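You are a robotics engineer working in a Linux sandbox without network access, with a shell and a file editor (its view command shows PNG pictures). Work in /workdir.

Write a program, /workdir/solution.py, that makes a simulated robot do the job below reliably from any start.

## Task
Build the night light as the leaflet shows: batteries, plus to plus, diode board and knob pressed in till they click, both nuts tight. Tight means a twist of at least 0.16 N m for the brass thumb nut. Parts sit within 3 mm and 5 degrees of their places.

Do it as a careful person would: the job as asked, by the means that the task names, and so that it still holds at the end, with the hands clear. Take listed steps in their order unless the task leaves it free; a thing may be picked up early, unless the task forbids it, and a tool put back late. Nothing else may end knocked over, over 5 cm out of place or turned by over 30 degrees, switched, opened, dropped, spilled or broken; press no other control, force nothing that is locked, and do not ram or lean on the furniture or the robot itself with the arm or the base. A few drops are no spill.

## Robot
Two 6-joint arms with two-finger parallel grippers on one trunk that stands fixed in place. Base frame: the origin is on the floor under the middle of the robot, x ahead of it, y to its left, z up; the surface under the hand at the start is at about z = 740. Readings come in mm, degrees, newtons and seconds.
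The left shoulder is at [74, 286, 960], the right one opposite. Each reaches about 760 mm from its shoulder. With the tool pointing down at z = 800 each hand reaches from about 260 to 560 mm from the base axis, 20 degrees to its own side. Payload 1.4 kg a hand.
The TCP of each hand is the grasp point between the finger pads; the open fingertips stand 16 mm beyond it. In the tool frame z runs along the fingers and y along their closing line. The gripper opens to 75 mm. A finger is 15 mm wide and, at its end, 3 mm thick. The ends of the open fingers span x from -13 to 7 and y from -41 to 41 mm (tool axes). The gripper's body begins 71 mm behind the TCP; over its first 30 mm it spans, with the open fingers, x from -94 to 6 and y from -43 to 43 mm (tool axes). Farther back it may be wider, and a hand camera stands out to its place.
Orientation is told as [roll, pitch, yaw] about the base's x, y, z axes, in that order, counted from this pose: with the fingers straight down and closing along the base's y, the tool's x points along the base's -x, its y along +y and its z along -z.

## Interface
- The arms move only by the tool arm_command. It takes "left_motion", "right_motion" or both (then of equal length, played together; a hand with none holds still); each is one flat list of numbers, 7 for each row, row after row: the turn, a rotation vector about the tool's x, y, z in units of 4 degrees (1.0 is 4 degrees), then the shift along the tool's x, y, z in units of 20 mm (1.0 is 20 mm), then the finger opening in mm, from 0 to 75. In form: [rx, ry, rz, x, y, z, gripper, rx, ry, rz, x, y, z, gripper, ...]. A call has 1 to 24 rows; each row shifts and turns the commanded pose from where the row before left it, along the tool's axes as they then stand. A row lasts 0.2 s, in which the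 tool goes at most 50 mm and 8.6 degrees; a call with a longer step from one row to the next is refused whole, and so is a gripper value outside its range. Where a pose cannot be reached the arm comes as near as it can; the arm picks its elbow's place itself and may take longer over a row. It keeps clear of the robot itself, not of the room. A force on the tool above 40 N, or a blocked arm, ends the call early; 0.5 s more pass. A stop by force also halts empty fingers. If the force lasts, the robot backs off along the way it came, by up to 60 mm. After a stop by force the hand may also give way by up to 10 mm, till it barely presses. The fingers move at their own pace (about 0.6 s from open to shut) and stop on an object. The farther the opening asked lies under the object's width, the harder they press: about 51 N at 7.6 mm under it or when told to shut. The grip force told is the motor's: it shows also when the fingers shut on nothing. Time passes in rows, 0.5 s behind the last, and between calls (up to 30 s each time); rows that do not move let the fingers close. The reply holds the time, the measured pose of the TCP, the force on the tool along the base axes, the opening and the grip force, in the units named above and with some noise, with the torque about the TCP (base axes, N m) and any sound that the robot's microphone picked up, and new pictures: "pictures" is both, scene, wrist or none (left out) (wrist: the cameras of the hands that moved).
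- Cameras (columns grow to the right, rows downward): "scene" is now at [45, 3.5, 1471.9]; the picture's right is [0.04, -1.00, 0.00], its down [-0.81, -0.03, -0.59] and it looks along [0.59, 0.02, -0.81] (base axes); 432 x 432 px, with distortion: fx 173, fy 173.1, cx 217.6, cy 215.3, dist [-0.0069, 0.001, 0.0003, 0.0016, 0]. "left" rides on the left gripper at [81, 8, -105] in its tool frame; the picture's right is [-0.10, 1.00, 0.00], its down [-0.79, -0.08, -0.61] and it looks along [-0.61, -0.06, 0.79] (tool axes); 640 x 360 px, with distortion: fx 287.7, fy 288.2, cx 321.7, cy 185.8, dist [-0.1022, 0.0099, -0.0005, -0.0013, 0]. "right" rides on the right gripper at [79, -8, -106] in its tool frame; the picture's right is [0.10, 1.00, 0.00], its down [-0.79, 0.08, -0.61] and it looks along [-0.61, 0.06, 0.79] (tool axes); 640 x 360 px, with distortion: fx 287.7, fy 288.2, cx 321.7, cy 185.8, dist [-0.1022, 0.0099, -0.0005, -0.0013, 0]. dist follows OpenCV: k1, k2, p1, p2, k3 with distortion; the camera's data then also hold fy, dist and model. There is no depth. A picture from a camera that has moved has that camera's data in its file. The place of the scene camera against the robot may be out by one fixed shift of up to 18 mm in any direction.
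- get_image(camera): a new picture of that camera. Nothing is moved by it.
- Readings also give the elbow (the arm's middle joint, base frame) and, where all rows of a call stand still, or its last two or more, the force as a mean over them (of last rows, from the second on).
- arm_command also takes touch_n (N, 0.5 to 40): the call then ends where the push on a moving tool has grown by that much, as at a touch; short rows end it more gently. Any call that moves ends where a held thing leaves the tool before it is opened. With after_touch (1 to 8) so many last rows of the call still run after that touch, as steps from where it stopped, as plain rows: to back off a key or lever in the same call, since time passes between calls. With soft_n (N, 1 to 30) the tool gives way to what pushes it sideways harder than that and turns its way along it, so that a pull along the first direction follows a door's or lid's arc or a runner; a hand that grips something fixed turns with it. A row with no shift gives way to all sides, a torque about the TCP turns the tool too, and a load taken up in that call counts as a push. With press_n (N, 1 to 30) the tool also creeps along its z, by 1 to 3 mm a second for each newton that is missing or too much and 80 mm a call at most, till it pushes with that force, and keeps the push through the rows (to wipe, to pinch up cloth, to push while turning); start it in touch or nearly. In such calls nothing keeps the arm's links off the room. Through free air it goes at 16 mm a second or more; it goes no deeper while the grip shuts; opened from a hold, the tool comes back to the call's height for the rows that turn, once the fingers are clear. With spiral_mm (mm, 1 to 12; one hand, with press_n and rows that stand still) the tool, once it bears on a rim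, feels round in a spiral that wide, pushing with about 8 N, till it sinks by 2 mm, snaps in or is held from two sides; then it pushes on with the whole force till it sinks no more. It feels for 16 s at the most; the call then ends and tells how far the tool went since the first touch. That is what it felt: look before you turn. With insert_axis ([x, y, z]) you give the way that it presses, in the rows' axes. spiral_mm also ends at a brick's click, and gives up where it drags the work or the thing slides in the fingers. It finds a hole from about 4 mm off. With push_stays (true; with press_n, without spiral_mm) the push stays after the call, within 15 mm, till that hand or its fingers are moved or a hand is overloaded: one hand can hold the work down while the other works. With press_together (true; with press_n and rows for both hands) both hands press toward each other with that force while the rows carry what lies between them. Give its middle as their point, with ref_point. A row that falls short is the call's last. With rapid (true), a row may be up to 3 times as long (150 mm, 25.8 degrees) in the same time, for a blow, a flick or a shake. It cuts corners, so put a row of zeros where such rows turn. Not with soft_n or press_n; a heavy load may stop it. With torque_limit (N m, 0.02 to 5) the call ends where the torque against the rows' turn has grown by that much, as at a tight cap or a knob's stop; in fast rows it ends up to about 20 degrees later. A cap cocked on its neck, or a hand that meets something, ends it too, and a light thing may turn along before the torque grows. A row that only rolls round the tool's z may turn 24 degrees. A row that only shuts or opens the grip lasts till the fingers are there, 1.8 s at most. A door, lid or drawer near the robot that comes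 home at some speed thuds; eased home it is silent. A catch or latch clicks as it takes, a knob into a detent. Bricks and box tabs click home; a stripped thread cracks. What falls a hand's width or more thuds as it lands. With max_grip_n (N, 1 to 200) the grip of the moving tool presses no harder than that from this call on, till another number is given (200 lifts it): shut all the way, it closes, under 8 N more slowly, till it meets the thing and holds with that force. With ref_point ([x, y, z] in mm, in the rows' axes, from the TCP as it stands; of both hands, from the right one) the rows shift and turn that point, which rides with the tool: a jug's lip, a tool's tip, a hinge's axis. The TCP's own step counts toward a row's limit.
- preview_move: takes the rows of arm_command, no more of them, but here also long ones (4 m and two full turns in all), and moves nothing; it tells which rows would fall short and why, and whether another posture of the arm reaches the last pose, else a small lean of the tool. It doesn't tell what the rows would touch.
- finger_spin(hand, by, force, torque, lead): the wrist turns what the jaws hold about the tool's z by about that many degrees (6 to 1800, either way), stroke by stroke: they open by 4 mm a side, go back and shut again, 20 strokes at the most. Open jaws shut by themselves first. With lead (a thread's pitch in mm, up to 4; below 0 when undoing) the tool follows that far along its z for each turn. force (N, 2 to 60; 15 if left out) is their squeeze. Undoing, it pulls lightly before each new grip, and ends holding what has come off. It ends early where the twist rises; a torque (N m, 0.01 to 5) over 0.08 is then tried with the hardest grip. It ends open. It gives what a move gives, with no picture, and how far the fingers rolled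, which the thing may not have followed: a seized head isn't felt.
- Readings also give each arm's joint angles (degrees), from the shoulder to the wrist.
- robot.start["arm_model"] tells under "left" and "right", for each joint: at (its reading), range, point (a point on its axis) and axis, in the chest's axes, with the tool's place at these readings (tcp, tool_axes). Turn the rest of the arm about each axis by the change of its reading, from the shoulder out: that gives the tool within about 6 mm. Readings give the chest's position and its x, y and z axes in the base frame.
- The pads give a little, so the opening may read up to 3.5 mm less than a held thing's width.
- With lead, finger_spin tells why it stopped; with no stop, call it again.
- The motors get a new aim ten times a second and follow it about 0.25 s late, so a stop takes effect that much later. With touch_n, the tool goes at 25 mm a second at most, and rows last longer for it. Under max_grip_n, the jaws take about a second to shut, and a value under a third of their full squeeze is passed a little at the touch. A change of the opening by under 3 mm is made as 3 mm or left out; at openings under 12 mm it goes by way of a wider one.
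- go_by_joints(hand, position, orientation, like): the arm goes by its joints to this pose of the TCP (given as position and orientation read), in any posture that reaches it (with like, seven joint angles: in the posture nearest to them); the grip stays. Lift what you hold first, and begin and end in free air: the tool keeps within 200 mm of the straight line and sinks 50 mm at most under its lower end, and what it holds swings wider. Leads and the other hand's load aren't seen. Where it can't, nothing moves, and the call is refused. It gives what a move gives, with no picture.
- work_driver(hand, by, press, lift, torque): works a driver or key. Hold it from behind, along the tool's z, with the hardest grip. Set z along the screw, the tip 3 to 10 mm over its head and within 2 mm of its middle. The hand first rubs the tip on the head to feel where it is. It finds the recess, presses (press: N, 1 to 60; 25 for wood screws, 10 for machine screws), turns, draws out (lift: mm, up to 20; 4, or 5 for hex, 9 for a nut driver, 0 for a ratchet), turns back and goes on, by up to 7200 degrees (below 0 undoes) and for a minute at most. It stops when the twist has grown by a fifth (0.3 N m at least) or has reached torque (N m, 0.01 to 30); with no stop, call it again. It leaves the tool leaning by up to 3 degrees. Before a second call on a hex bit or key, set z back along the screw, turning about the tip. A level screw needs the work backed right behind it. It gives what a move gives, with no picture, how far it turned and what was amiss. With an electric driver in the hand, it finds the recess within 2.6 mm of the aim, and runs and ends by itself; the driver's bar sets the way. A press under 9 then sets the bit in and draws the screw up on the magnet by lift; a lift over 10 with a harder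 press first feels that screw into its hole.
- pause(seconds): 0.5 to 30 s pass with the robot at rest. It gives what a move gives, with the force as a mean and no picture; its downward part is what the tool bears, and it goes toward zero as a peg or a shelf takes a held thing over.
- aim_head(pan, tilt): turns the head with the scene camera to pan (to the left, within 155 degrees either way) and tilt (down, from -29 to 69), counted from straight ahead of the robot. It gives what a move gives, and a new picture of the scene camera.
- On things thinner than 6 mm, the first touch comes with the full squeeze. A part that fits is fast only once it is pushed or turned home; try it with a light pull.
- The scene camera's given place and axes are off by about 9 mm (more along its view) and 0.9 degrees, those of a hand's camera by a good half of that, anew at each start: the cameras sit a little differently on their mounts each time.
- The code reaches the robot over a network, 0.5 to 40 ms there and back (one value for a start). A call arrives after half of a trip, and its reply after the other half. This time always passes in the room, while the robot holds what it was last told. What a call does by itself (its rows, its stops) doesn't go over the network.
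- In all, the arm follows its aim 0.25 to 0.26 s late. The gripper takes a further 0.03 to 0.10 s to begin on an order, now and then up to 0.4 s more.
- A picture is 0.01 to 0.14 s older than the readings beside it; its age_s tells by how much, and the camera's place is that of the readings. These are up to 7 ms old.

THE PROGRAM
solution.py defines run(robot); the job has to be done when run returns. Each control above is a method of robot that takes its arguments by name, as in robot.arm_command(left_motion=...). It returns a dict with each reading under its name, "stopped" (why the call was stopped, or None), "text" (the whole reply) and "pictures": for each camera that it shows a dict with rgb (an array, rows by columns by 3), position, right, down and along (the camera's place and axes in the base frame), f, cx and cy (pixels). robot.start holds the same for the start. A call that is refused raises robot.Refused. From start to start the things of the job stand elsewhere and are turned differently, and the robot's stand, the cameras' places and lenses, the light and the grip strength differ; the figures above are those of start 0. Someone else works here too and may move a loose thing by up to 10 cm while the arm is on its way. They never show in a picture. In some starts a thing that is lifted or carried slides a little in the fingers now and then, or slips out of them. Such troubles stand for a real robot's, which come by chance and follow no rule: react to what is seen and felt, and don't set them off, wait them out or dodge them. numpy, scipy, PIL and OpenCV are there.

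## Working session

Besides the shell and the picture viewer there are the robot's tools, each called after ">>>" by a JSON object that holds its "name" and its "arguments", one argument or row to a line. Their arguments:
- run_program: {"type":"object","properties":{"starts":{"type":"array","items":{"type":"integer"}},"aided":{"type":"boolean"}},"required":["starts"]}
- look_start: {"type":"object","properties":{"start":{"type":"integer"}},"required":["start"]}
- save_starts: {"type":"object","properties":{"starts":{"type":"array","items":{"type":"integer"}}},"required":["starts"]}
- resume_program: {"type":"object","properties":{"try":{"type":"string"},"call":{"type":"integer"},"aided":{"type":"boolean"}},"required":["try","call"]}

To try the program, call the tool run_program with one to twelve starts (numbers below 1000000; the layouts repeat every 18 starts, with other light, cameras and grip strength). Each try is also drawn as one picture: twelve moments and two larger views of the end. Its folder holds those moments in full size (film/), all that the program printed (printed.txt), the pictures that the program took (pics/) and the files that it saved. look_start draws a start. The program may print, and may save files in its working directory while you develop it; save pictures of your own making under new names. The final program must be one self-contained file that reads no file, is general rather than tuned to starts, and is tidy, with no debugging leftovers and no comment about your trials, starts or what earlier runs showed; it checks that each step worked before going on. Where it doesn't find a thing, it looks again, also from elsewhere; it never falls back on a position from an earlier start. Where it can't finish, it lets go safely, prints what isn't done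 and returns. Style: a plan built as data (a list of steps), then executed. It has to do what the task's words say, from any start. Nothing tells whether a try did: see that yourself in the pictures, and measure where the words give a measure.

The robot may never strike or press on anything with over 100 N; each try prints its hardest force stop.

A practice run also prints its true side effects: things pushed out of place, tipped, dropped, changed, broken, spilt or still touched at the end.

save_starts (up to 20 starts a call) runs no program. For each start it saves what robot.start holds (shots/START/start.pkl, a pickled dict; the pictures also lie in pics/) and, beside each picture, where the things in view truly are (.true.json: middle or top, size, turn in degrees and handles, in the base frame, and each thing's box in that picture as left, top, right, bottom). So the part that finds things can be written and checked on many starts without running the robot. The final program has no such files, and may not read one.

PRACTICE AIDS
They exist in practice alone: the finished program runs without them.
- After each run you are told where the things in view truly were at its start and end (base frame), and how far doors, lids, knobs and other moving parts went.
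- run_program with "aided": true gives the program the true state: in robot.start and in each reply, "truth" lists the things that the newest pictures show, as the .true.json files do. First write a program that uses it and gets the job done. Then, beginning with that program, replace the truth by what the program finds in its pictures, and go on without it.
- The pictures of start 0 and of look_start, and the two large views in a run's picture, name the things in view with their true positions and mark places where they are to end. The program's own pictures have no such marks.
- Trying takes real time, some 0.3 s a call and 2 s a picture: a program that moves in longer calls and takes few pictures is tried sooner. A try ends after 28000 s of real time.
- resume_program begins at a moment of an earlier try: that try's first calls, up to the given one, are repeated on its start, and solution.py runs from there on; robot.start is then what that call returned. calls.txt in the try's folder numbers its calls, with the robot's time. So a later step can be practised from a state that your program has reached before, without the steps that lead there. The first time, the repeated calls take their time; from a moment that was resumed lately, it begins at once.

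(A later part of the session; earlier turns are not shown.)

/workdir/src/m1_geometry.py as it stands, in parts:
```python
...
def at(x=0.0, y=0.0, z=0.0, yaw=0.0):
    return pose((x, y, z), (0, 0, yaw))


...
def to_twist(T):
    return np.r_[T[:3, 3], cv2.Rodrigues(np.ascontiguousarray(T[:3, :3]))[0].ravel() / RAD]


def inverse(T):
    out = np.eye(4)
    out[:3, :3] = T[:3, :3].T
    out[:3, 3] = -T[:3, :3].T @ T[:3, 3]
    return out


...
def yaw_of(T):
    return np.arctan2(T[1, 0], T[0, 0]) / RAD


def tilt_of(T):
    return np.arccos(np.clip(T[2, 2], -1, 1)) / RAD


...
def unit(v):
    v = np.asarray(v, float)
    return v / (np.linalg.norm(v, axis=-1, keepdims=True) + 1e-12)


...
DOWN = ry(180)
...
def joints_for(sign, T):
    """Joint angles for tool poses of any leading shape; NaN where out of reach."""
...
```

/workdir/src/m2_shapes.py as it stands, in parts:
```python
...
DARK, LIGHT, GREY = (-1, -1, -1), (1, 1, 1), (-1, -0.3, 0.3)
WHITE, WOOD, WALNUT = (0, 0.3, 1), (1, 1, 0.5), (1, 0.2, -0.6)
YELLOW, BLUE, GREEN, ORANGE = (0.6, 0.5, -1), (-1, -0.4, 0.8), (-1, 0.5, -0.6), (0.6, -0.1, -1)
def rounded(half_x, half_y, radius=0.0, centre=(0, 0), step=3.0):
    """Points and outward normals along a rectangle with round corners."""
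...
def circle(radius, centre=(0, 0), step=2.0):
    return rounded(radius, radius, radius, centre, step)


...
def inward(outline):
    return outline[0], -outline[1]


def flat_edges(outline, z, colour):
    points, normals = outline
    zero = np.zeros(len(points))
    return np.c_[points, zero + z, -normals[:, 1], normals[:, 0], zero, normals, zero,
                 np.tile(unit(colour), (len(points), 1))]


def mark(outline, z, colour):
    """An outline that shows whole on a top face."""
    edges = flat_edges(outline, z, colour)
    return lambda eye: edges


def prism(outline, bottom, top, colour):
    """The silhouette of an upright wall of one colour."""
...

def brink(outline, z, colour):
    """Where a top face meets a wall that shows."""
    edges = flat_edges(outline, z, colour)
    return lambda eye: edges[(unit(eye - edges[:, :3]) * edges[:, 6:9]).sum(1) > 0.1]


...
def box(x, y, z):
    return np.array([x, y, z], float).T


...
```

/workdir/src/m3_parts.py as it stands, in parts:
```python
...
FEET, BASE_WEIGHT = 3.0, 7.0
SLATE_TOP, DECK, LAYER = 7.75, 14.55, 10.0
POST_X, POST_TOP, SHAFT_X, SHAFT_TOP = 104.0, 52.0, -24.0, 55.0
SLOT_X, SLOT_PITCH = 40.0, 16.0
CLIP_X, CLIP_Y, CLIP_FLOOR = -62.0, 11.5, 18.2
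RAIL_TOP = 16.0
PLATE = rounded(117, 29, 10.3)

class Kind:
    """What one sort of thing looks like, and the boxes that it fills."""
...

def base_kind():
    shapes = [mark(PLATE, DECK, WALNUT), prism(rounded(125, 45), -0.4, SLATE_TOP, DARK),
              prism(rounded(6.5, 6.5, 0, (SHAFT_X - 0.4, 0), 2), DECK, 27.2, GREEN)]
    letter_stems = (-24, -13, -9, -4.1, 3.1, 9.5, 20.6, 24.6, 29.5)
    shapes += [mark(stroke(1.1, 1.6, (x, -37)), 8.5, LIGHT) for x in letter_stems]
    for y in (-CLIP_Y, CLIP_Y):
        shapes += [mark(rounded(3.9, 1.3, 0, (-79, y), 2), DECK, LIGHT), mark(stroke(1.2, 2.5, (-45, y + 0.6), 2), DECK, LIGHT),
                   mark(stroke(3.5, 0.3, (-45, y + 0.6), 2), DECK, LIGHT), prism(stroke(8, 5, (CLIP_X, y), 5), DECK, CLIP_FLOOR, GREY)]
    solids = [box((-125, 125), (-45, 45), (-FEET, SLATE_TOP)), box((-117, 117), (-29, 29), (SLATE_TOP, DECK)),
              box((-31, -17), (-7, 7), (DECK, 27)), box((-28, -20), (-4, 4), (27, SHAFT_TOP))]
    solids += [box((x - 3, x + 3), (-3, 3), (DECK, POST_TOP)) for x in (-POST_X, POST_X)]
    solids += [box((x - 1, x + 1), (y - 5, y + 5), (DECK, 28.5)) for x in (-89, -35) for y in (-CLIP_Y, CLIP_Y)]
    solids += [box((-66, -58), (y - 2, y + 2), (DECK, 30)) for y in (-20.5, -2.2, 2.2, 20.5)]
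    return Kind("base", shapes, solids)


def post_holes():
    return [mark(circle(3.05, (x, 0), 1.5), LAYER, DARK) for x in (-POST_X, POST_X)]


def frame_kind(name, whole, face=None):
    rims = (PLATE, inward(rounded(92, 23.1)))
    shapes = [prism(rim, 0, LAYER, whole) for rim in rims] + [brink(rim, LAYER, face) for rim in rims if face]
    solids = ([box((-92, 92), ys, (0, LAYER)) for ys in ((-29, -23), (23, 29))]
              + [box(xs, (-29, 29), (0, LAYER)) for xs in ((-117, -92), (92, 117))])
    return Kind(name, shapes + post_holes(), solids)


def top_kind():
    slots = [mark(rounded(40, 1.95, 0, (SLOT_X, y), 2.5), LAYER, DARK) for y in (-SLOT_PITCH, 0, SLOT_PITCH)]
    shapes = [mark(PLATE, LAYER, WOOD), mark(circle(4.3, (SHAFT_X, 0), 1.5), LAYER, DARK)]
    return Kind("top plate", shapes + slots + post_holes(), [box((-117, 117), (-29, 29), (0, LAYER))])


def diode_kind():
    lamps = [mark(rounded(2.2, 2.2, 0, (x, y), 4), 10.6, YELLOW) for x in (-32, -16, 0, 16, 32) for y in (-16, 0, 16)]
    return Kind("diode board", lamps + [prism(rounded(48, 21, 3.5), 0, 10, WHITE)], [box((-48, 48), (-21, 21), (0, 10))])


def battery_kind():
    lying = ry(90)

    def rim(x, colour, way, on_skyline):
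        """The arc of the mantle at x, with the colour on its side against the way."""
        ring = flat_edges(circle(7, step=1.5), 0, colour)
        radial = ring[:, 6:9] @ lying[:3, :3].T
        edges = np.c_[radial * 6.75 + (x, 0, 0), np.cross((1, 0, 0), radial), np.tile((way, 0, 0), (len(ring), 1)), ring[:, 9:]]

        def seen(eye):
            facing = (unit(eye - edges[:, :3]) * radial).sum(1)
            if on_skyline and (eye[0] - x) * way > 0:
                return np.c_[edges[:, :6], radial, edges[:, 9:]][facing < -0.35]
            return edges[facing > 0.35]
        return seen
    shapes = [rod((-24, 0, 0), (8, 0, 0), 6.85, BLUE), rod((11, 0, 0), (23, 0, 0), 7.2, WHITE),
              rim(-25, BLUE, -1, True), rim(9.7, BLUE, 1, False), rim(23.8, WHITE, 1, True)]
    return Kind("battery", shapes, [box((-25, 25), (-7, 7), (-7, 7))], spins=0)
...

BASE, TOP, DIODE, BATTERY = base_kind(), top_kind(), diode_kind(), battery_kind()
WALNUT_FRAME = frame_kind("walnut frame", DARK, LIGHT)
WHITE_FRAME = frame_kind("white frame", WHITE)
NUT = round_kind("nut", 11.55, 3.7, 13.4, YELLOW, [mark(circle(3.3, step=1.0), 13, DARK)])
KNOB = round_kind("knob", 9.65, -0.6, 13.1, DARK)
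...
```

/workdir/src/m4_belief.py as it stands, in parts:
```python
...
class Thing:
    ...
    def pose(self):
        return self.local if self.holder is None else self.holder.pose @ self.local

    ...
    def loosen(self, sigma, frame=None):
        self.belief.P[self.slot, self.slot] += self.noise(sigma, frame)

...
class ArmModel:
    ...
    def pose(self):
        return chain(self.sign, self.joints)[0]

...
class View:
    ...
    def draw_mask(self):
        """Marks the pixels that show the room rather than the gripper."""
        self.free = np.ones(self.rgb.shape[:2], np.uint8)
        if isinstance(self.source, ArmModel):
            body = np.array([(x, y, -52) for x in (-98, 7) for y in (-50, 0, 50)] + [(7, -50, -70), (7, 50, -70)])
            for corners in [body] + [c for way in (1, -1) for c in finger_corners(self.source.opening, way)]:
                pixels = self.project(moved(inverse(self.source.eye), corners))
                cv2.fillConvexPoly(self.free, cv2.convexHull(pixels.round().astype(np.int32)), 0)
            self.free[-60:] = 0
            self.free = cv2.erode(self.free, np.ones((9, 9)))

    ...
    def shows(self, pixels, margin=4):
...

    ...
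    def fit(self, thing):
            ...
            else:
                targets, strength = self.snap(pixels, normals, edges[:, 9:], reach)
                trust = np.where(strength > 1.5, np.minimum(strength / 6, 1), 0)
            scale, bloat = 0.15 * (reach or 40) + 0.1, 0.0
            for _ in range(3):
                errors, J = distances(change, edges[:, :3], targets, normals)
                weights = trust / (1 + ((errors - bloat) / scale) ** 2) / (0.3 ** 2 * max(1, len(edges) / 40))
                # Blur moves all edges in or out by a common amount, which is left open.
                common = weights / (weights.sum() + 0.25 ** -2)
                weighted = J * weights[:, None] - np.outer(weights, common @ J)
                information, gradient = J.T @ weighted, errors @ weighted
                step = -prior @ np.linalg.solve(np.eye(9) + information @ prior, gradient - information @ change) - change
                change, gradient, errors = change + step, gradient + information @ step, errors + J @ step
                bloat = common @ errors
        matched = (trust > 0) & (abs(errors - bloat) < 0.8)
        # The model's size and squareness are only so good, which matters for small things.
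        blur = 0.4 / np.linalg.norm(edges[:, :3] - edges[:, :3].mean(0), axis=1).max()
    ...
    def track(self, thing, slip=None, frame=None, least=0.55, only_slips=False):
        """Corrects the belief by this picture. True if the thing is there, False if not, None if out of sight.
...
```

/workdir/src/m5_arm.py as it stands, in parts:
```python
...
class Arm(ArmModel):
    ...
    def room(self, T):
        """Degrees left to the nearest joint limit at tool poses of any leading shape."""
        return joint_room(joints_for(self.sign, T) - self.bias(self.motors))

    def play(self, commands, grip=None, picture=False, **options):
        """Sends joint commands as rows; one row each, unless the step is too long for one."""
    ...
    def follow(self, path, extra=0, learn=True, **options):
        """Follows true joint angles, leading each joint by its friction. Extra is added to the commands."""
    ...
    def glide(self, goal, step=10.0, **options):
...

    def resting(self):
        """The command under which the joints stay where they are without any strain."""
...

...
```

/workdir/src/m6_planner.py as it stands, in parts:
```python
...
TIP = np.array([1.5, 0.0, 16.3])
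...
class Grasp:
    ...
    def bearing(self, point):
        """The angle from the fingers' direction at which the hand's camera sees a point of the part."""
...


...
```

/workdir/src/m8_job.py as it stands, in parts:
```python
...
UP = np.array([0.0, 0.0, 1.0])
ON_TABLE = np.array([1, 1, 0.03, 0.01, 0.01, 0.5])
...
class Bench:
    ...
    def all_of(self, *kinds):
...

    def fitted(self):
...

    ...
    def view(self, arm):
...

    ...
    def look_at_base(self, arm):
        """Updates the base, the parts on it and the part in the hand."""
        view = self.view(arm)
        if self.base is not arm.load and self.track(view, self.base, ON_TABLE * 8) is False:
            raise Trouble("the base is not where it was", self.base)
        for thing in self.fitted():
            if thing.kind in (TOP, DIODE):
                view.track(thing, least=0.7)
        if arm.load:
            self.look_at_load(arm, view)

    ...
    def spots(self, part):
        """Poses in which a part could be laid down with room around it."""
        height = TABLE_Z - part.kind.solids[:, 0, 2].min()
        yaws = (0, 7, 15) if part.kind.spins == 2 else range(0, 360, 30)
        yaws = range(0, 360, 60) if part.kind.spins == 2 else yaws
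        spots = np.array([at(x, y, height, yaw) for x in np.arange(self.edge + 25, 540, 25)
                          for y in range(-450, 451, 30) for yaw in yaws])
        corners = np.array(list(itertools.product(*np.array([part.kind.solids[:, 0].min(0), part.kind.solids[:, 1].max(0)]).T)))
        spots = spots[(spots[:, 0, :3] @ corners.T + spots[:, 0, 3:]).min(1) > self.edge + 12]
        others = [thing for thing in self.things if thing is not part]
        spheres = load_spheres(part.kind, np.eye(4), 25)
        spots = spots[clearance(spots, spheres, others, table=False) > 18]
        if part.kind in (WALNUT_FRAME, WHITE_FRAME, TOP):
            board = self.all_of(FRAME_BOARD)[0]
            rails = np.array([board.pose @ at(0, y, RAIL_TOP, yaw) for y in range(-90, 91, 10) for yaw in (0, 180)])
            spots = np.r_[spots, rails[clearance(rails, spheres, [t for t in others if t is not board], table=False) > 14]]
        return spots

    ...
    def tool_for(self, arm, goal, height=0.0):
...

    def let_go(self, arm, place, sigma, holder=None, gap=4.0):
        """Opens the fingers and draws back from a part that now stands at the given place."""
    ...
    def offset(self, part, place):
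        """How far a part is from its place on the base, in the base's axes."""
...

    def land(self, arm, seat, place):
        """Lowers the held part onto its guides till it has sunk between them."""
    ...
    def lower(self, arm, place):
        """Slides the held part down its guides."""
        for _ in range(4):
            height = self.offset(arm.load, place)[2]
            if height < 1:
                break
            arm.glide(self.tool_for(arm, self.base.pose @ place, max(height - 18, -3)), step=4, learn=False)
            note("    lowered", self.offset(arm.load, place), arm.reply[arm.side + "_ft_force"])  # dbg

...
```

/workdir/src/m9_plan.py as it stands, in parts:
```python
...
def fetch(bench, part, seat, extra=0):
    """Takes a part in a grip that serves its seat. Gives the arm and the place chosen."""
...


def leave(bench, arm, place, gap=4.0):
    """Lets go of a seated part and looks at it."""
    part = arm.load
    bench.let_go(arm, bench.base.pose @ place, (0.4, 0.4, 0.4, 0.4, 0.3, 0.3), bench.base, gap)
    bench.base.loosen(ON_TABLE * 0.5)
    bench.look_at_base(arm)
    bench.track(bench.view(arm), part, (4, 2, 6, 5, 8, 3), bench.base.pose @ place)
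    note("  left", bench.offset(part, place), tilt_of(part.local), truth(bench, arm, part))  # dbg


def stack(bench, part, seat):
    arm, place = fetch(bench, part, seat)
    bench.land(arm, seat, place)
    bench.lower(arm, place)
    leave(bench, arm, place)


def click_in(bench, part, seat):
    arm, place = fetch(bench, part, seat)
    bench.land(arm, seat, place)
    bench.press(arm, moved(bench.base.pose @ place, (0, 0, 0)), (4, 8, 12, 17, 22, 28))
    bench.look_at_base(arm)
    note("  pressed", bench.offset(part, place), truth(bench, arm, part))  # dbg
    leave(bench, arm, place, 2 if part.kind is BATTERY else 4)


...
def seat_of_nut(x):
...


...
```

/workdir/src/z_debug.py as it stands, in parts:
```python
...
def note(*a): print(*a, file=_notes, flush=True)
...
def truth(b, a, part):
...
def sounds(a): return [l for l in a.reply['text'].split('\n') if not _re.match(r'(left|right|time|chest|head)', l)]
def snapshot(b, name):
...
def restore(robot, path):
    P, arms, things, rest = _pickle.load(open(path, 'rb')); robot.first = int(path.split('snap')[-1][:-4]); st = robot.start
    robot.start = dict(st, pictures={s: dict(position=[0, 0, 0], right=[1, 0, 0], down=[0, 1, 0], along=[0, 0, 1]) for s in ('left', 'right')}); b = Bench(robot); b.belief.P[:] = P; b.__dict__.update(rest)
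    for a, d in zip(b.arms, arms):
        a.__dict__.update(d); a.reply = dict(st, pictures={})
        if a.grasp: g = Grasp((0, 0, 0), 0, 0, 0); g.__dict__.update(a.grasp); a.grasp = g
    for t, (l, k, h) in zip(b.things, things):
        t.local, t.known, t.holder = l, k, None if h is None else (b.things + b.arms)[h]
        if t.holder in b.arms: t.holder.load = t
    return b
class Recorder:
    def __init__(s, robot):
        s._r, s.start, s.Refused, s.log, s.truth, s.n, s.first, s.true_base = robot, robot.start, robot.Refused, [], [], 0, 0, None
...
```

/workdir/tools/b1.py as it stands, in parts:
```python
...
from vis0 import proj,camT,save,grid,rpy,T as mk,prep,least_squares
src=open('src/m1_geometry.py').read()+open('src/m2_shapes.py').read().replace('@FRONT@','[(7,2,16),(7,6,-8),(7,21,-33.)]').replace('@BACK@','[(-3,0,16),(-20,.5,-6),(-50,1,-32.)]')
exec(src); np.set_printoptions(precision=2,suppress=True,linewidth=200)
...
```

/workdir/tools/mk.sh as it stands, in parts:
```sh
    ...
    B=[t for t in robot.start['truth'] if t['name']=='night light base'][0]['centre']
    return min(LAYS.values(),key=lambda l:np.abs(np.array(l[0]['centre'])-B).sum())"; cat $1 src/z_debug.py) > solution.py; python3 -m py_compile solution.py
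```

View /workdir/view/a.png

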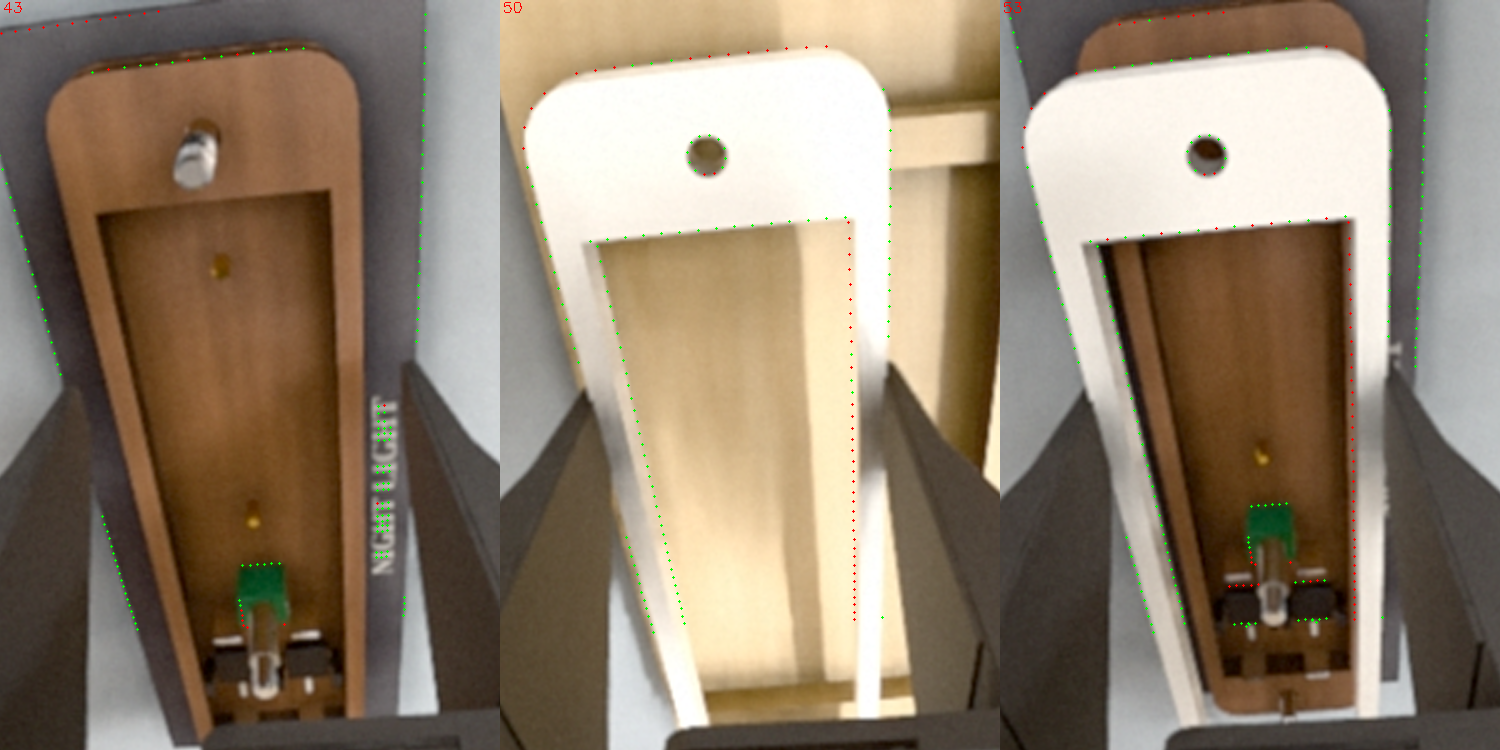

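```bash
cd /workdir; python3 - <<'E'
p='src/m2_shapes.py'; s=open(p).read()
s=s.replace('''def brink(outline, z, colour):
    """Where a top face meets a wall that shows."""
    edges = flat_edges(outline, z, colour)
    return lambda eye: edges[(unit(eye - edges[:, :3]) * edges[:, 6:9]).sum(1) > 0.1]''','''def brink(outline, z, colour, least=0.1):
    """The upper edge of a wall, where that wall shows."""
    edges = flat_edges(outline, z, colour)
    return lambda eye: edges[(unit(eye - edges[:, :3]) * edges[:, 6:9]).sum(1) > least]''')
open(p,'w').write(s)
p='src/m3_parts.py'; s=open(p).read()
old=s[s.index("def base_kind():"):s.index("def diode_kind")]
new='''def post_holes():
    return [mark(circle(3.05, (x, 0), 1.5), LAYER, DARK) for x in (-POST_X, POST_X)]


def slots(z):
    return [mark(rounded(40, 1.95, 0, (SLOT_X, y), 2.5), z, DARK) for y in (-SLOT_PITCH, 0, SLOT_PITCH)]


def ring_solids(bottom, top):
    return ([box((-92, 92), ys, (bottom, top)) for ys in ((-29, -23), (23, 29))]
            + [box(xs, (-29, 29), (bottom, top)) for xs in ((-117, -92), (92, 117))])


def base_kind(layers):
    """The base with so many of its three layers on it."""
    top = DECK + layers * LAYER
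    shapes = [prism(rounded(125, 45), -0.4, SLATE_TOP, DARK)]
    shapes += [mark(stroke(1.1, 1.6, (x, -37)), 8.5, LIGHT) for x in (-24, -13, -9, -4.1, 3.1, 9.5, 20.6, 24.6, 29.5)]
    shapes += [[mark(PLATE, top, WALNUT)],
               [mark(PLATE, top, WALNUT), brink(WINDOW, top, LIGHT)],
               [prism(rim, top - LAYER, top, WHITE) for rim in (PLATE, WINDOW)],
               [mark(PLATE, top, WOOD), *slots(top), brink(PLATE, top - LAYER, DARK, 0.3), brink(PLATE, top - 2 * LAYER, LIGHT, 0.3)]][layers]
    solids = [box((-125, 125), (-45, 45), (-FEET, SLATE_TOP)), box((-28, -20), (-4, 4), (DECK, SHAFT_TOP)),
              box((-117, 117), (-29, 29), (SLATE_TOP, top if layers == 3 else DECK))]
    solids += [box((x - 3, x + 3), (-3, 3), (DECK, POST_TOP)) for x in (-POST_X, POST_X)]
    if layers < 3:
        shapes += [prism(rounded(6.5, 6.5, 0, (SHAFT_X - 0.4, 0), 2), DECK, 27.2, GREEN)]
        solids += [box((-31, -17), (-7, 7), (DECK, 27))]
        solids += [box((x - 1, x + 1), (y - 5, y + 5), (DECK, 28.5)) for x in (-89, -35) for y in (-CLIP_Y, CLIP_Y)]
        solids += [box((-66, -58), (y - 2, y + 2), (DECK, 30)) for y in (-20.5, -2.2, 2.2, 20.5)]
        solids += ring_solids(DECK, top) if layers else []
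    for y in () if layers else (-CLIP_Y, CLIP_Y):
        shapes += [mark(rounded(3.9, 1.3, 0, (-79, y), 2), DECK, LIGHT), mark(stroke(1.2, 2.5, (-45, y + 0.6), 2), DECK, LIGHT),
                   mark(stroke(3.5, 0.3, (-45, y + 0.6), 2), DECK, LIGHT), prism(stroke(8, 5, (CLIP_X, y), 5), DECK, CLIP_FLOOR, GREY)]
    return Kind("base", shapes, solids)


def frame_kind(name, whole, face=None):
    shapes = [prism(rim, 0, LAYER, whole) for rim in (PLATE, WINDOW)] + [brink(rim, LAYER, face) for rim in (PLATE, WINDOW) if face]
    return Kind(name, shapes + post_holes(), ring_solids(0, LAYER))


def top_kind():
    shapes = [mark(PLATE, LAYER, WOOD), mark(circle(4.3, (SHAFT_X, 0), 1.5), LAYER, DARK)]
    return Kind("top plate", shapes + slots(LAYER) + post_holes(), [box((-117, 117), (-29, 29), (0, LAYER))])


'''
s=s.replace(old,new)
s=s.replace("PLATE = rounded(117, 29, 10.3)","PLATE, WINDOW = rounded(117, 29, 10.3), inward(rounded(92, 23.1))")
s=s.replace("BASE, TOP, DIODE, BATTERY = base_kind(), top_kind(), diode_kind(), battery_kind()","STAGES = [base_kind(layers) for layers in range(4)]\nBASE, TOP, DIODE, BATTERY = STAGES[0], top_kind(), diode_kind(), battery_kind()")
open(p,'w').write(s)
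p='src/m4_belief.py'; s=open(p).read()
s=s.replace("body = np.array([(x, y, -52) for x in (-98, 7) for y in (-50, 0, 50)]","body = np.array([(x, y, -56) for x in (-98, 7) for y in (-50, 0, 50)]")
s=s.replace("common = weights / (weights.sum() + 0.25 ** -2)","common = weights / (weights.sum() + 0.35 ** -2)")
open(p,'w').write(s)
p='src/m8_job.py'; s=open(p).read()
s=s.replace('''        for thing in self.fitted():
            if thing.kind in (TOP, DIODE):
                view.track(thing, least=0.7)
''','''        for diode in self.all_of(DIODE):
            if diode.holder is self.base and diode.known:
                view.track(diode, least=0.7)
''')
s=s.replace('''            if height < 1:
                break
            arm.glide(self.tool_for(arm, self.base.pose @ place, max(height - 18, -3)), step=4, learn=False)
''','''            if height < 1.5:
                break
            arm.glide(self.tool_for(arm, self.base.pose @ place, max(height - 22, -3)), step=4, learn=False)
''')
open(p,'w').write(s)
p='src/m9_plan.py'; s=open(p).read()
old=s[s.index("def leave("):s.index("def click_in")]
new='''def leave(bench, arm, place, gap=4.0):
    """Lets go of a seated part and looks at it."""
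    part = arm.load
    bench.let_go(arm, bench.base.pose @ place, (0.4, 0.4, 0.4, 0.4, 0.3, 0.3), bench.base, gap)
    bench.base.loosen(ON_TABLE * 0.5)
    if part.kind in LAYERS:
        bench.base.kind, part.known = STAGES[LAYERS.index(part.kind) + 1], False
    bench.look_at_base(arm)
    if part.known:
        bench.track(bench.view(arm), part, (4, 2, 6, 5, 8, 3), bench.base.pose @ place)
    note("  left", bench.offset(part, place), tilt_of(part.local), truth(bench, arm, part))  # dbg


def stack(bench, part, seat):
    arm, place = fetch(bench, part, seat)
    bench.land(arm, seat, place)
    bench.lower(arm, place)
    leave(bench, arm, place)


'''
s=s.replace(old,new)
open(p,'w').write(s)
p='src/m3_parts.py'; s=open(p).read()
s=s.replace('NUT = round_kind','LAYERS = [WALNUT_FRAME, WHITE_FRAME, TOP]\nNUT = round_kind')
open(p,'w').write(s)
for p in ('src/m6_planner.py','src/m8_job.py'):
    s=open(p).read().replace("in (WALNUT_FRAME, WHITE_FRAME, TOP)","in LAYERS"); open(p,'w').write(s)
p='src/z_debug.py'; s=open(p).read()
s=s.replace("        if t.holder in b.arms: t.holder.load = t\n","        if t.holder in b.arms: t.holder.load = t\n        if t.holder is b.base and t.kind in LAYERS: t.known = False\n    b.base.kind = STAGES[sum(t.holder is b.base and t.kind in LAYERS for t in b.things)]\n")
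open(p,'w').write(s)
E
cat > tools/t6.py <<'E'
def run(robot):
    b=restore(robot,'/workdir/runs/022_start53/snap108.pkl'); nut=b.all_of(NUT)[0]; seat=seat_of_nut(104)
    arm,place=fetch(b,nut,seat); place=at(104,0,44.55)
    def axis(): return b.base.pose@place
    def tool(yaw,h): return axis()@at(0,0,h+4,yaw)@DOWN@pose(-TIP)
    ys=np.arange(0,720,5); good=arm.room(np.array([tool(y,3) for y in ys]))>8
    runs=[list(g) for k,g in itertools.groupby(range(len(ys)),key=lambda i:good[i]) if k]; best=max(runs,key=len); lo,hi=ys[best[0]],ys[best[-1]]; note('range',lo,hi)
    p2=inverse(b.base.pose)@tool(hi,0)@nut.local; p2=at(104,0,44.55,yaw_of(p2))
    b.land(arm,seat,p2); snapshot(b,'landed')
    def stroke(a,z,h,force,step=8,**o):
        path=np.array([joints_for(arm.sign,tool(y,h)) for y in np.linspace(a,z,int(abs(z-a)/step)+2)[1:]])
        ex=np.array([arm.bearing(q,axis()[:3,3],-UP*force) for q in path])
        t=arm.reply['time_s']; arm.follow(path,extra=ex,learn=False,picture=force>0,**o)
        if force: note(f' stroke {a:.0f}->{z:.0f} dt {arm.reply["time_s"]-t:.1f}',to_twist(inverse(axis())@arm.pose@DOWN),'lag',(arm.command-arm.motors)[5].round(1),arm.reply[arm.side+'_ft_force'],arm.reply[arm.side+'_torque'],arm.opening,truth(b,arm,nut),sounds(arm))
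    def pull():
        z=arm.pose[2,3]; arm.play([arm.resting()+arm.bearing(arm.joints,axis()[:3,3],UP*3.5)-arm.friction*(0,1,0,0,0,0)]*3,picture=True); note(' pull',arm.pose[2,3]-z,arm.reply[arm.side+'_ft_force'],truth(b,arm,nut)[:40])
    h=6.5
    stroke(hi,lo,h-.5,2.5,step=12,rapid=True); pull(); arm.load=None
    for n,f in enumerate([20]*12+[30,40,200]):
        h=max(h-(hi-lo)/360,0)
        arm.play([arm.resting()]*2,grip=42)
        stroke(lo,hi,h,0,step=22,rapid=True)
        arm.play([arm.resting()]*6,grip=0,max_grip_n=f); note(' shut',n,arm.opening,arm.reply[arm.side+'_grip_force'],arm.reply['time_s'],b.robot.n)
        if n==8: snapshot(b,'near')
        stroke(hi,lo,h-.3,1,step=16,rapid=True)
    arm.play([arm.resting()]*2,grip=42)
E
bash tools/mk.sh tools/t6.py 17
```

```text
(no output)
```

>>> {"name": "resume_program", "arguments": {
  "try": "022_start53",
  "call": 108,
  "aided": true
}}

```text
start 53: the program ran to its end; ended at 440 s after 167 calls; force stops 0; side effects: none; picture: runs/023_start53/film.png
truly, at the start (base frame, mm): night light base middle [366.0, -11.0, 769.0], turned 167.0 degrees; walnut frame middle [306.0, 451.0, 755.0], turned -86.0 degrees; white acrylic frame middle [503.0, 332.0, 761.0], turned -97.0 degrees; slotted top plate middle [414.0, 343.0, 761.0], turned -97.0 degrees; orange acrylic pane middle [432.0, -261.0, 775.0], turned -87.0 degrees; green acrylic pane middle [514.0, -385.0, 793.0], turned -87.0 degrees; blue acrylic pane middle [507.0, -257.0, 810.0], turned -87.0 degrees; diode board middle [329.0, -362.0, 751.0], turned 81.0 degrees; dimmer knob middle [336.0, -151.0, 747.0], turned -100.0 degrees; blue battery middle [399.0, -223.0, 753.0], turned 101.0 degrees; blue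 battery middle [269.0, -157.0, 747.0], turned -148.0 degrees; brass thumb nut middle [233.0, -311.0, 747.0], turned 168.0 degrees; brass thumb nut middle [244.0, -435.0, 747.0], turned 56.0 degrees; pane parts board middle [416.0, -328.0, 750.0], turned -87.0 degrees; frame parts board middle [414.0, 343.0, 748.0], turned -97.0 degrees
truly, at the end (base frame, mm): night light base middle [368.0, 1.0, 769.0], turned 161.0 degrees; walnut frame middle [368.0, 1.0, 763.0], turned 161.0 degrees; white acrylic frame middle [368.0, 1.0, 773.0], turned 161.0 degrees; slotted top plate middle [368.0, 1.0, 783.0], turned 161.0 degrees; orange acrylic pane middle [432.0, -261.0, 775.0], turned -87.0 degrees; green acrylic pane middle [514.0, -385.0, 793.0], turned -87.0 degrees; blue acrylic pane middle [507.0, -257.0, 810.0], turned -87.0 degrees; diode board middle [329.0, -362.0, 751.0], turned 81.0 degrees; dimmer knob middle [336.0, -151.0, 747.0], turned -100.0 degrees; blue battery middle [399.0, -223.0, 753.0], turned 101.0 degrees; blue battery middle [269.0, -157.0, 747.0], turned -148.0 degrees; brass thumb nut middle [221.0, 48.0, 747.0], turned -24.0 degrees; brass thumb nut middle [244.0, -435.0, 747.0], turned 56.0 degrees; frame parts board middle [414.0, 343.0, 748.0], turned -97.0 degrees; pane parts board middle [416.0, -328.0, 750.0], turned -87.0 degrees; night light leaflet middle [705.0, 116.0, 873.0], turned -92.0 degrees
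```

```bash
cd /workdir; cut -c1-230 runs/023*/notes.txt
```

```text
  nut: right cost 0.0 final True gap 8.0 tool [ -1.3    0.75  20.3    0.    -0.   150.  ] goal [263.23  12.03 787.84   0.06   0.06 167.04]
    [2] nut True 1.00/72/1.7 slip 0
    [3] nut True 0.97/70/1.8 slip 0
    steer 0 miss 2.26 [ 0.    0.    0.   -0.5  -0.01  0.  ]
    grasp err [ 0.78  0.36  0.02  0.07  0.36 -0.24]
    [7] nut True 0.83/40/3.0 slip 0
    in hand [-1.12  0.5   0.06  2.11 -0.16  0.01] 22.5 [-0.5, 0.4, -2.5]
range 140 365
    [9] base True 1.00/223/3.2 slip 0
    [9] nut True 0.88/42/1.0 slip 1
    [12] base True 0.99/256/2.5 slip 0
    [12] nut True 0.78/38/2.6 slip 0
    steer 3 miss 0.24 [ 0.    0.42  0.    0.05 -0.02  0.  ]
    [16] base True 0.99/254/1.7 slip 0
    [16] nut True 0.75/36/2.5 slip 0
    steer 1 miss 0.43 [ 0.    0.33  0.    0.04 -0.13 -0.  ]
    [18] base True 0.99/255/1.1 slip 0
    [18] nut True 0.78/38/2.5 slip 0
    steer 0 miss 0.35 [ 0.    0.32  0.    0.04 -0.09  0.  ]
    hover [-0.49 -1.01  9.49] 2.0371450418492714
    sunk [-0.8  -0.86  9.26] 1.8067847192889985 [-1.6, -0.5, 0.5]
    rubbed [-0.81 -0.86  9.16] 1.713706434546566 [-0.8, -2.5, 0.4]
    rubbed [-0.93 -0.89  9.27] 1.820277191904438 [-1.0, -1.6, 0.4]
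    landed 0 [-0.93 -0.89  9.27] 1.820277191904438 TRUE [101.86  -1.11  62.  ] yaw -145.0 tilt 8 base [366.0, -11.0, 769.0] 167.0
    [26] base True 1.00/265/0.9 slip 0
    [26] nut True 0.74/37/2.9 slip 0
    steer 7 miss 0.92 [ 0.    1.28  0.   -0.13 -0.23 -0.01]
    [35] base True 0.98/254/2.0 slip 0
    [35] nut True 0.72/36/2.8 slip 0
    steer 3 miss 0.40 [0.   1.35 0.   0.07 0.08 0.01]
    [39] base True 0.99/259/0.8 slip 0
    [39] nut True 0.74/37/2.9 slip 0
    steer 3 miss 0.47 [ 0.    1.34  0.    0.   -0.15 -0.  ]
    hover [-1.13 -3.5  15.78] 8.328115426305544
    sunk [-0.59 -0.65  9.59] 2.137619718135852 [0.0, -2.5, 1.6]
    rubbed [-0.58 -0.52  9.46] 2.014937822588763 [0.6, -0.5, 0.9]
    rubbed [-0.37 -0.57  9.47] 2.0192280854843148 [0.0, -2.2, 0.9]
    landed 1 [-0.37 -0.57  9.47] 2.0192280854843148 TRUE [102.61   0.08  62.  ] yaw -145.0 tilt 8 base [366.0, -11.0, 769.0] 167.0
    [49] base True 0.99/272/0.6 slip 0
    [49] nut True 0.76/38/2.9 slip 0
    steer 7 miss 0.81 [ 0.    1.04  0.    0.03 -0.25 -0.  ]
    [58] base True 0.99/255/1.4 slip 0
    [58] nut True 0.71/35/2.7 slip 0
    steer 7 miss 0.56 [ 0.    1.12  0.    0.01 -0.18 -0.  ]
    [67] base True 1.00/257/0.8 slip 0
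    [67] nut True 0.76/38/2.8 slip 0
    steer 0 miss 0.12 [ 0.    1.13  0.    0.02 -0.02  0.  ]
    hover [ 0.13 -3.13 14.36] 6.913911820914791
    sunk [ 0.61 -1.32 10.  ] 2.5548153276058656 [0.0, -2.0, 1.2]
    rubbed [ 0.7  -1.28  9.85] 2.3991932349595118 [-0.3, -0.6, 0.2]
    rubbed [ 0.73 -1.25  9.69] 2.242042337426142 [-1.1, -1.1, 0.0]
    landed 2 [ 0.73 -1.25  9.69] 2.242042337426142 TRUE [102.61   0.08  62.  ] yaw -145.0 tilt 7 base [366.0, -11.0, 769.0] 167.0
    [75] base True 1.00/271/0.7 slip 0
    [75] nut True 0.74/37/2.9 slip 0
    steer 7 miss 10.48 [ 0.    1.06  0.    2.35 -0.03  0.15]
    [84] base True 1.00/276/1.0 slip 0
    [84] nut True 0.66/33/3.0 slip 0
    steer 7 miss 21.00 [0.   0.91 0.   4.72 0.2  0.31]
    [93] base True 0.99/273/0.9 slip 0
    [93] nut True 0.80/40/3.1 slip 0
    steer 7 miss 30.93 [ 0.    0.73  0.    7.01 -0.05  0.46]
    hover [ -7.29 -31.91  18.69] 11.240306094970606
    sunk [ -6.68 -30.5    8.44] 0.9864636880105309 [-1.5, -1.8, -0.4]
    rubbed [ -3.91 -37.48   7.08] -0.3717543003986066 [-1.6, -1.7, -0.2]
    landed 3 [ -3.91 -37.48   7.08] -0.3717543003986066 TRUE [ 98.57 -35.74  59.  ] yaw -166.0 tilt 13 base [366.0, -11.0, 769.0] 167.0
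SNAP 212 landed 291.9
 stroke 365->140 dt 4.5 [ -2.    -9.84  25.63  -1.33   3.53 139.13] lag 0.3 [2.8, 1.8, -0.6] [-0.03, -0.01, 0.06] 22.5 TRUE [99.31 -7.86 57.  ] yaw -11.0 tilt 2 base [366.0, -11.0, 769.0] 167.0 []
 pull 8.719501813018951 [1.4, 1.1, -1.9] TRUE [ 97.44 -17.53  66.  ] yaw -11.0 ti
 shut 0 10.5 0.0 303.2 109
 stroke 365->140 dt 3.7 [ -3.49  -2.88  25.16   0.54   2.22 139.5 ] lag 0.6 [2.5, 2.5, -0.7] [-0.03, 0.04, -0.01] 0.0 TRUE [154.56 -24.87   4.  ] yaw 169.0 tilt 180 base [366.0, -11.0, 769.0] 167.0 []
 shut 1 11.1 0.2 312.5 113
 stroke 365->140 dt 3.7 [ -4.58  -3.62  22.75   1.3    2.01 139.53] lag 0.5 [2.3, 2.1, 0.1] [-0.07, 0.05, 0.02] 0.0 TRUE [154.56 -24.87   4.  ] yaw 169.0 tilt 180 base [366.0, -11.0, 769.0] 167.0 []
 shut 2 4.4 0.0 322.1 117
 stroke 365->140 dt 3.7 [ -4.8   -3.01  21.77   1.32   2.   139.16] lag 0.2 [3.3, 2.8, -1.1] [-0.09, -0.02, 0.01] 0.0 TRUE [154.1  -27.56   4.  ] yaw 168.0 tilt 180 base [366.0, -11.0, 769.0] 168.0 []
 shut 3 0.0 1.7 331.8 121
 stroke 365->140 dt 3.8 [ -5.17  -4.82  22.45   1.58   1.99 139.31] lag 0.2 [3.2, 2.3, -0.9] [-0.04, 0.01, 0.0] 0.0 TRUE [154.1  -27.56   4.  ] yaw 168.0 tilt 180 base [366.0, -11.0, 769.0] 168.0 []
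 shut 4 0.0 21.3 341.5 125
 stroke 365->140 dt 3.7 [  0.02   4.31  19.02   0.23  -0.56 140.04] lag 1.1 [2.1, -0.8, 1.0] [0.0, -0.05, 0.03] 0.0 TRUE [153.13 -23.15   4.  ] yaw 169.0 tilt 180 base [365.0, -9.0, 769.0] 167.0 []
 shut 5 5.5 1.8 350.9 129
 stroke 365->140 dt 3.8 [  2.18   1.63  19.52  -0.36   0.14 139.72] lag 0.6 [0.6, -0.1, 1.0] [0.06, 0.0, 0.04] 0.7 TRUE [153.03 -18.53   4.  ] yaw 170.0 tilt 180 base [365.0, -7.0, 769.0] 166.0 []
 shut 6 10.5 0.0 360.3 133
 stroke 365->140 dt 3.8 [ -2.85  -3.96  20.5    0.33   1.66 139.42] lag 0.4 [2.8, 2.3, -0.9] [0.01, -0.01, 0.02] 0.0 TRUE [154.04 -14.63   4.  ] yaw 171.0 tilt 180 base [366.0, -6.0, 769.0] 165.0 []
 shut 7 10.7 0.0 369.7 137
 stroke 365->140 dt 3.7 [  1.67  -2.29  19.5   -0.42   1.52 139.84] lag 0.6 [2.0, 0.3, 0.9] [0.06, -0.02, 0.04] 0.7 TRUE [153.78 -13.67   4.  ] yaw 171.0 tilt 180 base [366.0, -5.0, 769.0] 165.0 []
 shut 8 10.3 0.0 379.0 141
SNAP 249 near 379.0
 stroke 365->140 dt 3.7 [ -0.18  -5.49  18.55  -0.52   1.51 139.71] lag 0.5 [1.2, 1.3, 0.8] [0.03, 0.0, 0.06] 0.0 TRUE [153.72 -10.02   4.  ] yaw 172.0 tilt 180 base [366.0, -4.0, 769.0] 164.0 []
 shut 9 10.4 0.1 388.3 145
 stroke 365->140 dt 3.8 [ -1.99  -6.49  17.76   0.27   2.16 139.22] lag 0.0 [3.2, 2.4, -0.9] [-0.02, 0.04, 0.02] 0.0 TRUE [153.72 -10.02   4.  ] yaw 172.0 tilt 180 base [366.0, -4.0, 769.0] 164.0 []
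 shut 10 10.7 0.3 397.8 149
 stroke 365->140 dt 3.7 [  3.92  -8.    18.03  -2.46   2.3  139.36] lag 0.1 [1.0, 0.8, -1.2] [0.01, 0.03, 0.02] 0.0 TRUE [154.68  -9.74   4.  ] yaw 172.0 tilt 180 base [367.0, -4.0, 769.0] 164.0 []
 shut 11 9.6 0.0 407.1 153
 stroke 365->140 dt 3.7 [  4.59  -9.64  17.95  -1.74   2.31 139.1 ] lag -0.5 [2.4, 2.5, -0.3] [-0.07, 0.01, 0.04] 0.0 TRUE [153.97   4.36   4.  ] yaw 175.0 tilt 180 base [368.0, 2.0, 769.0] 161.0 []
 shut 12 0.0 30.0 416.6 157
 stroke 365->140 dt 3.7 [  2.73  -8.68  20.41  -1.81   2.64 139.25] lag -0.0 [2.4, 2.4, -0.9] [-0.05, 0.01, 0.01] 0.0 TRUE [153.97   4.36   4.  ] yaw 175.0 tilt 180 base [368.0, 2.0, 769.0] 161.0 []
 shut 13 0.0 0.2 425.9 161
 stroke 365->140 dt 3.8 [  2.93  -8.18  17.94  -1.85   2.07 139.03] lag -0.2 [2.6, 1.7, -1.0] [-0.08, 0.0, 0.03] 0.0 TRUE [154.29   3.42   4.  ] yaw 175.0 tilt 180 base [368.0, 1.0, 769.0] 161.0 []
 shut 14 0.0 38.7 435.3 165
 stroke 365->140 dt 3.7 [  3.19  -9.42  18.14  -1.83   2.2  138.94] lag -0.4 [3.0, 3.3, -1.7] [-0.07, -0.02, 0.05] 0.0 TRUE [154.29   3.42   4.  ] yaw 175.0 tilt 180 base [368.0, 1.0, 769.0] 161.0 []
```

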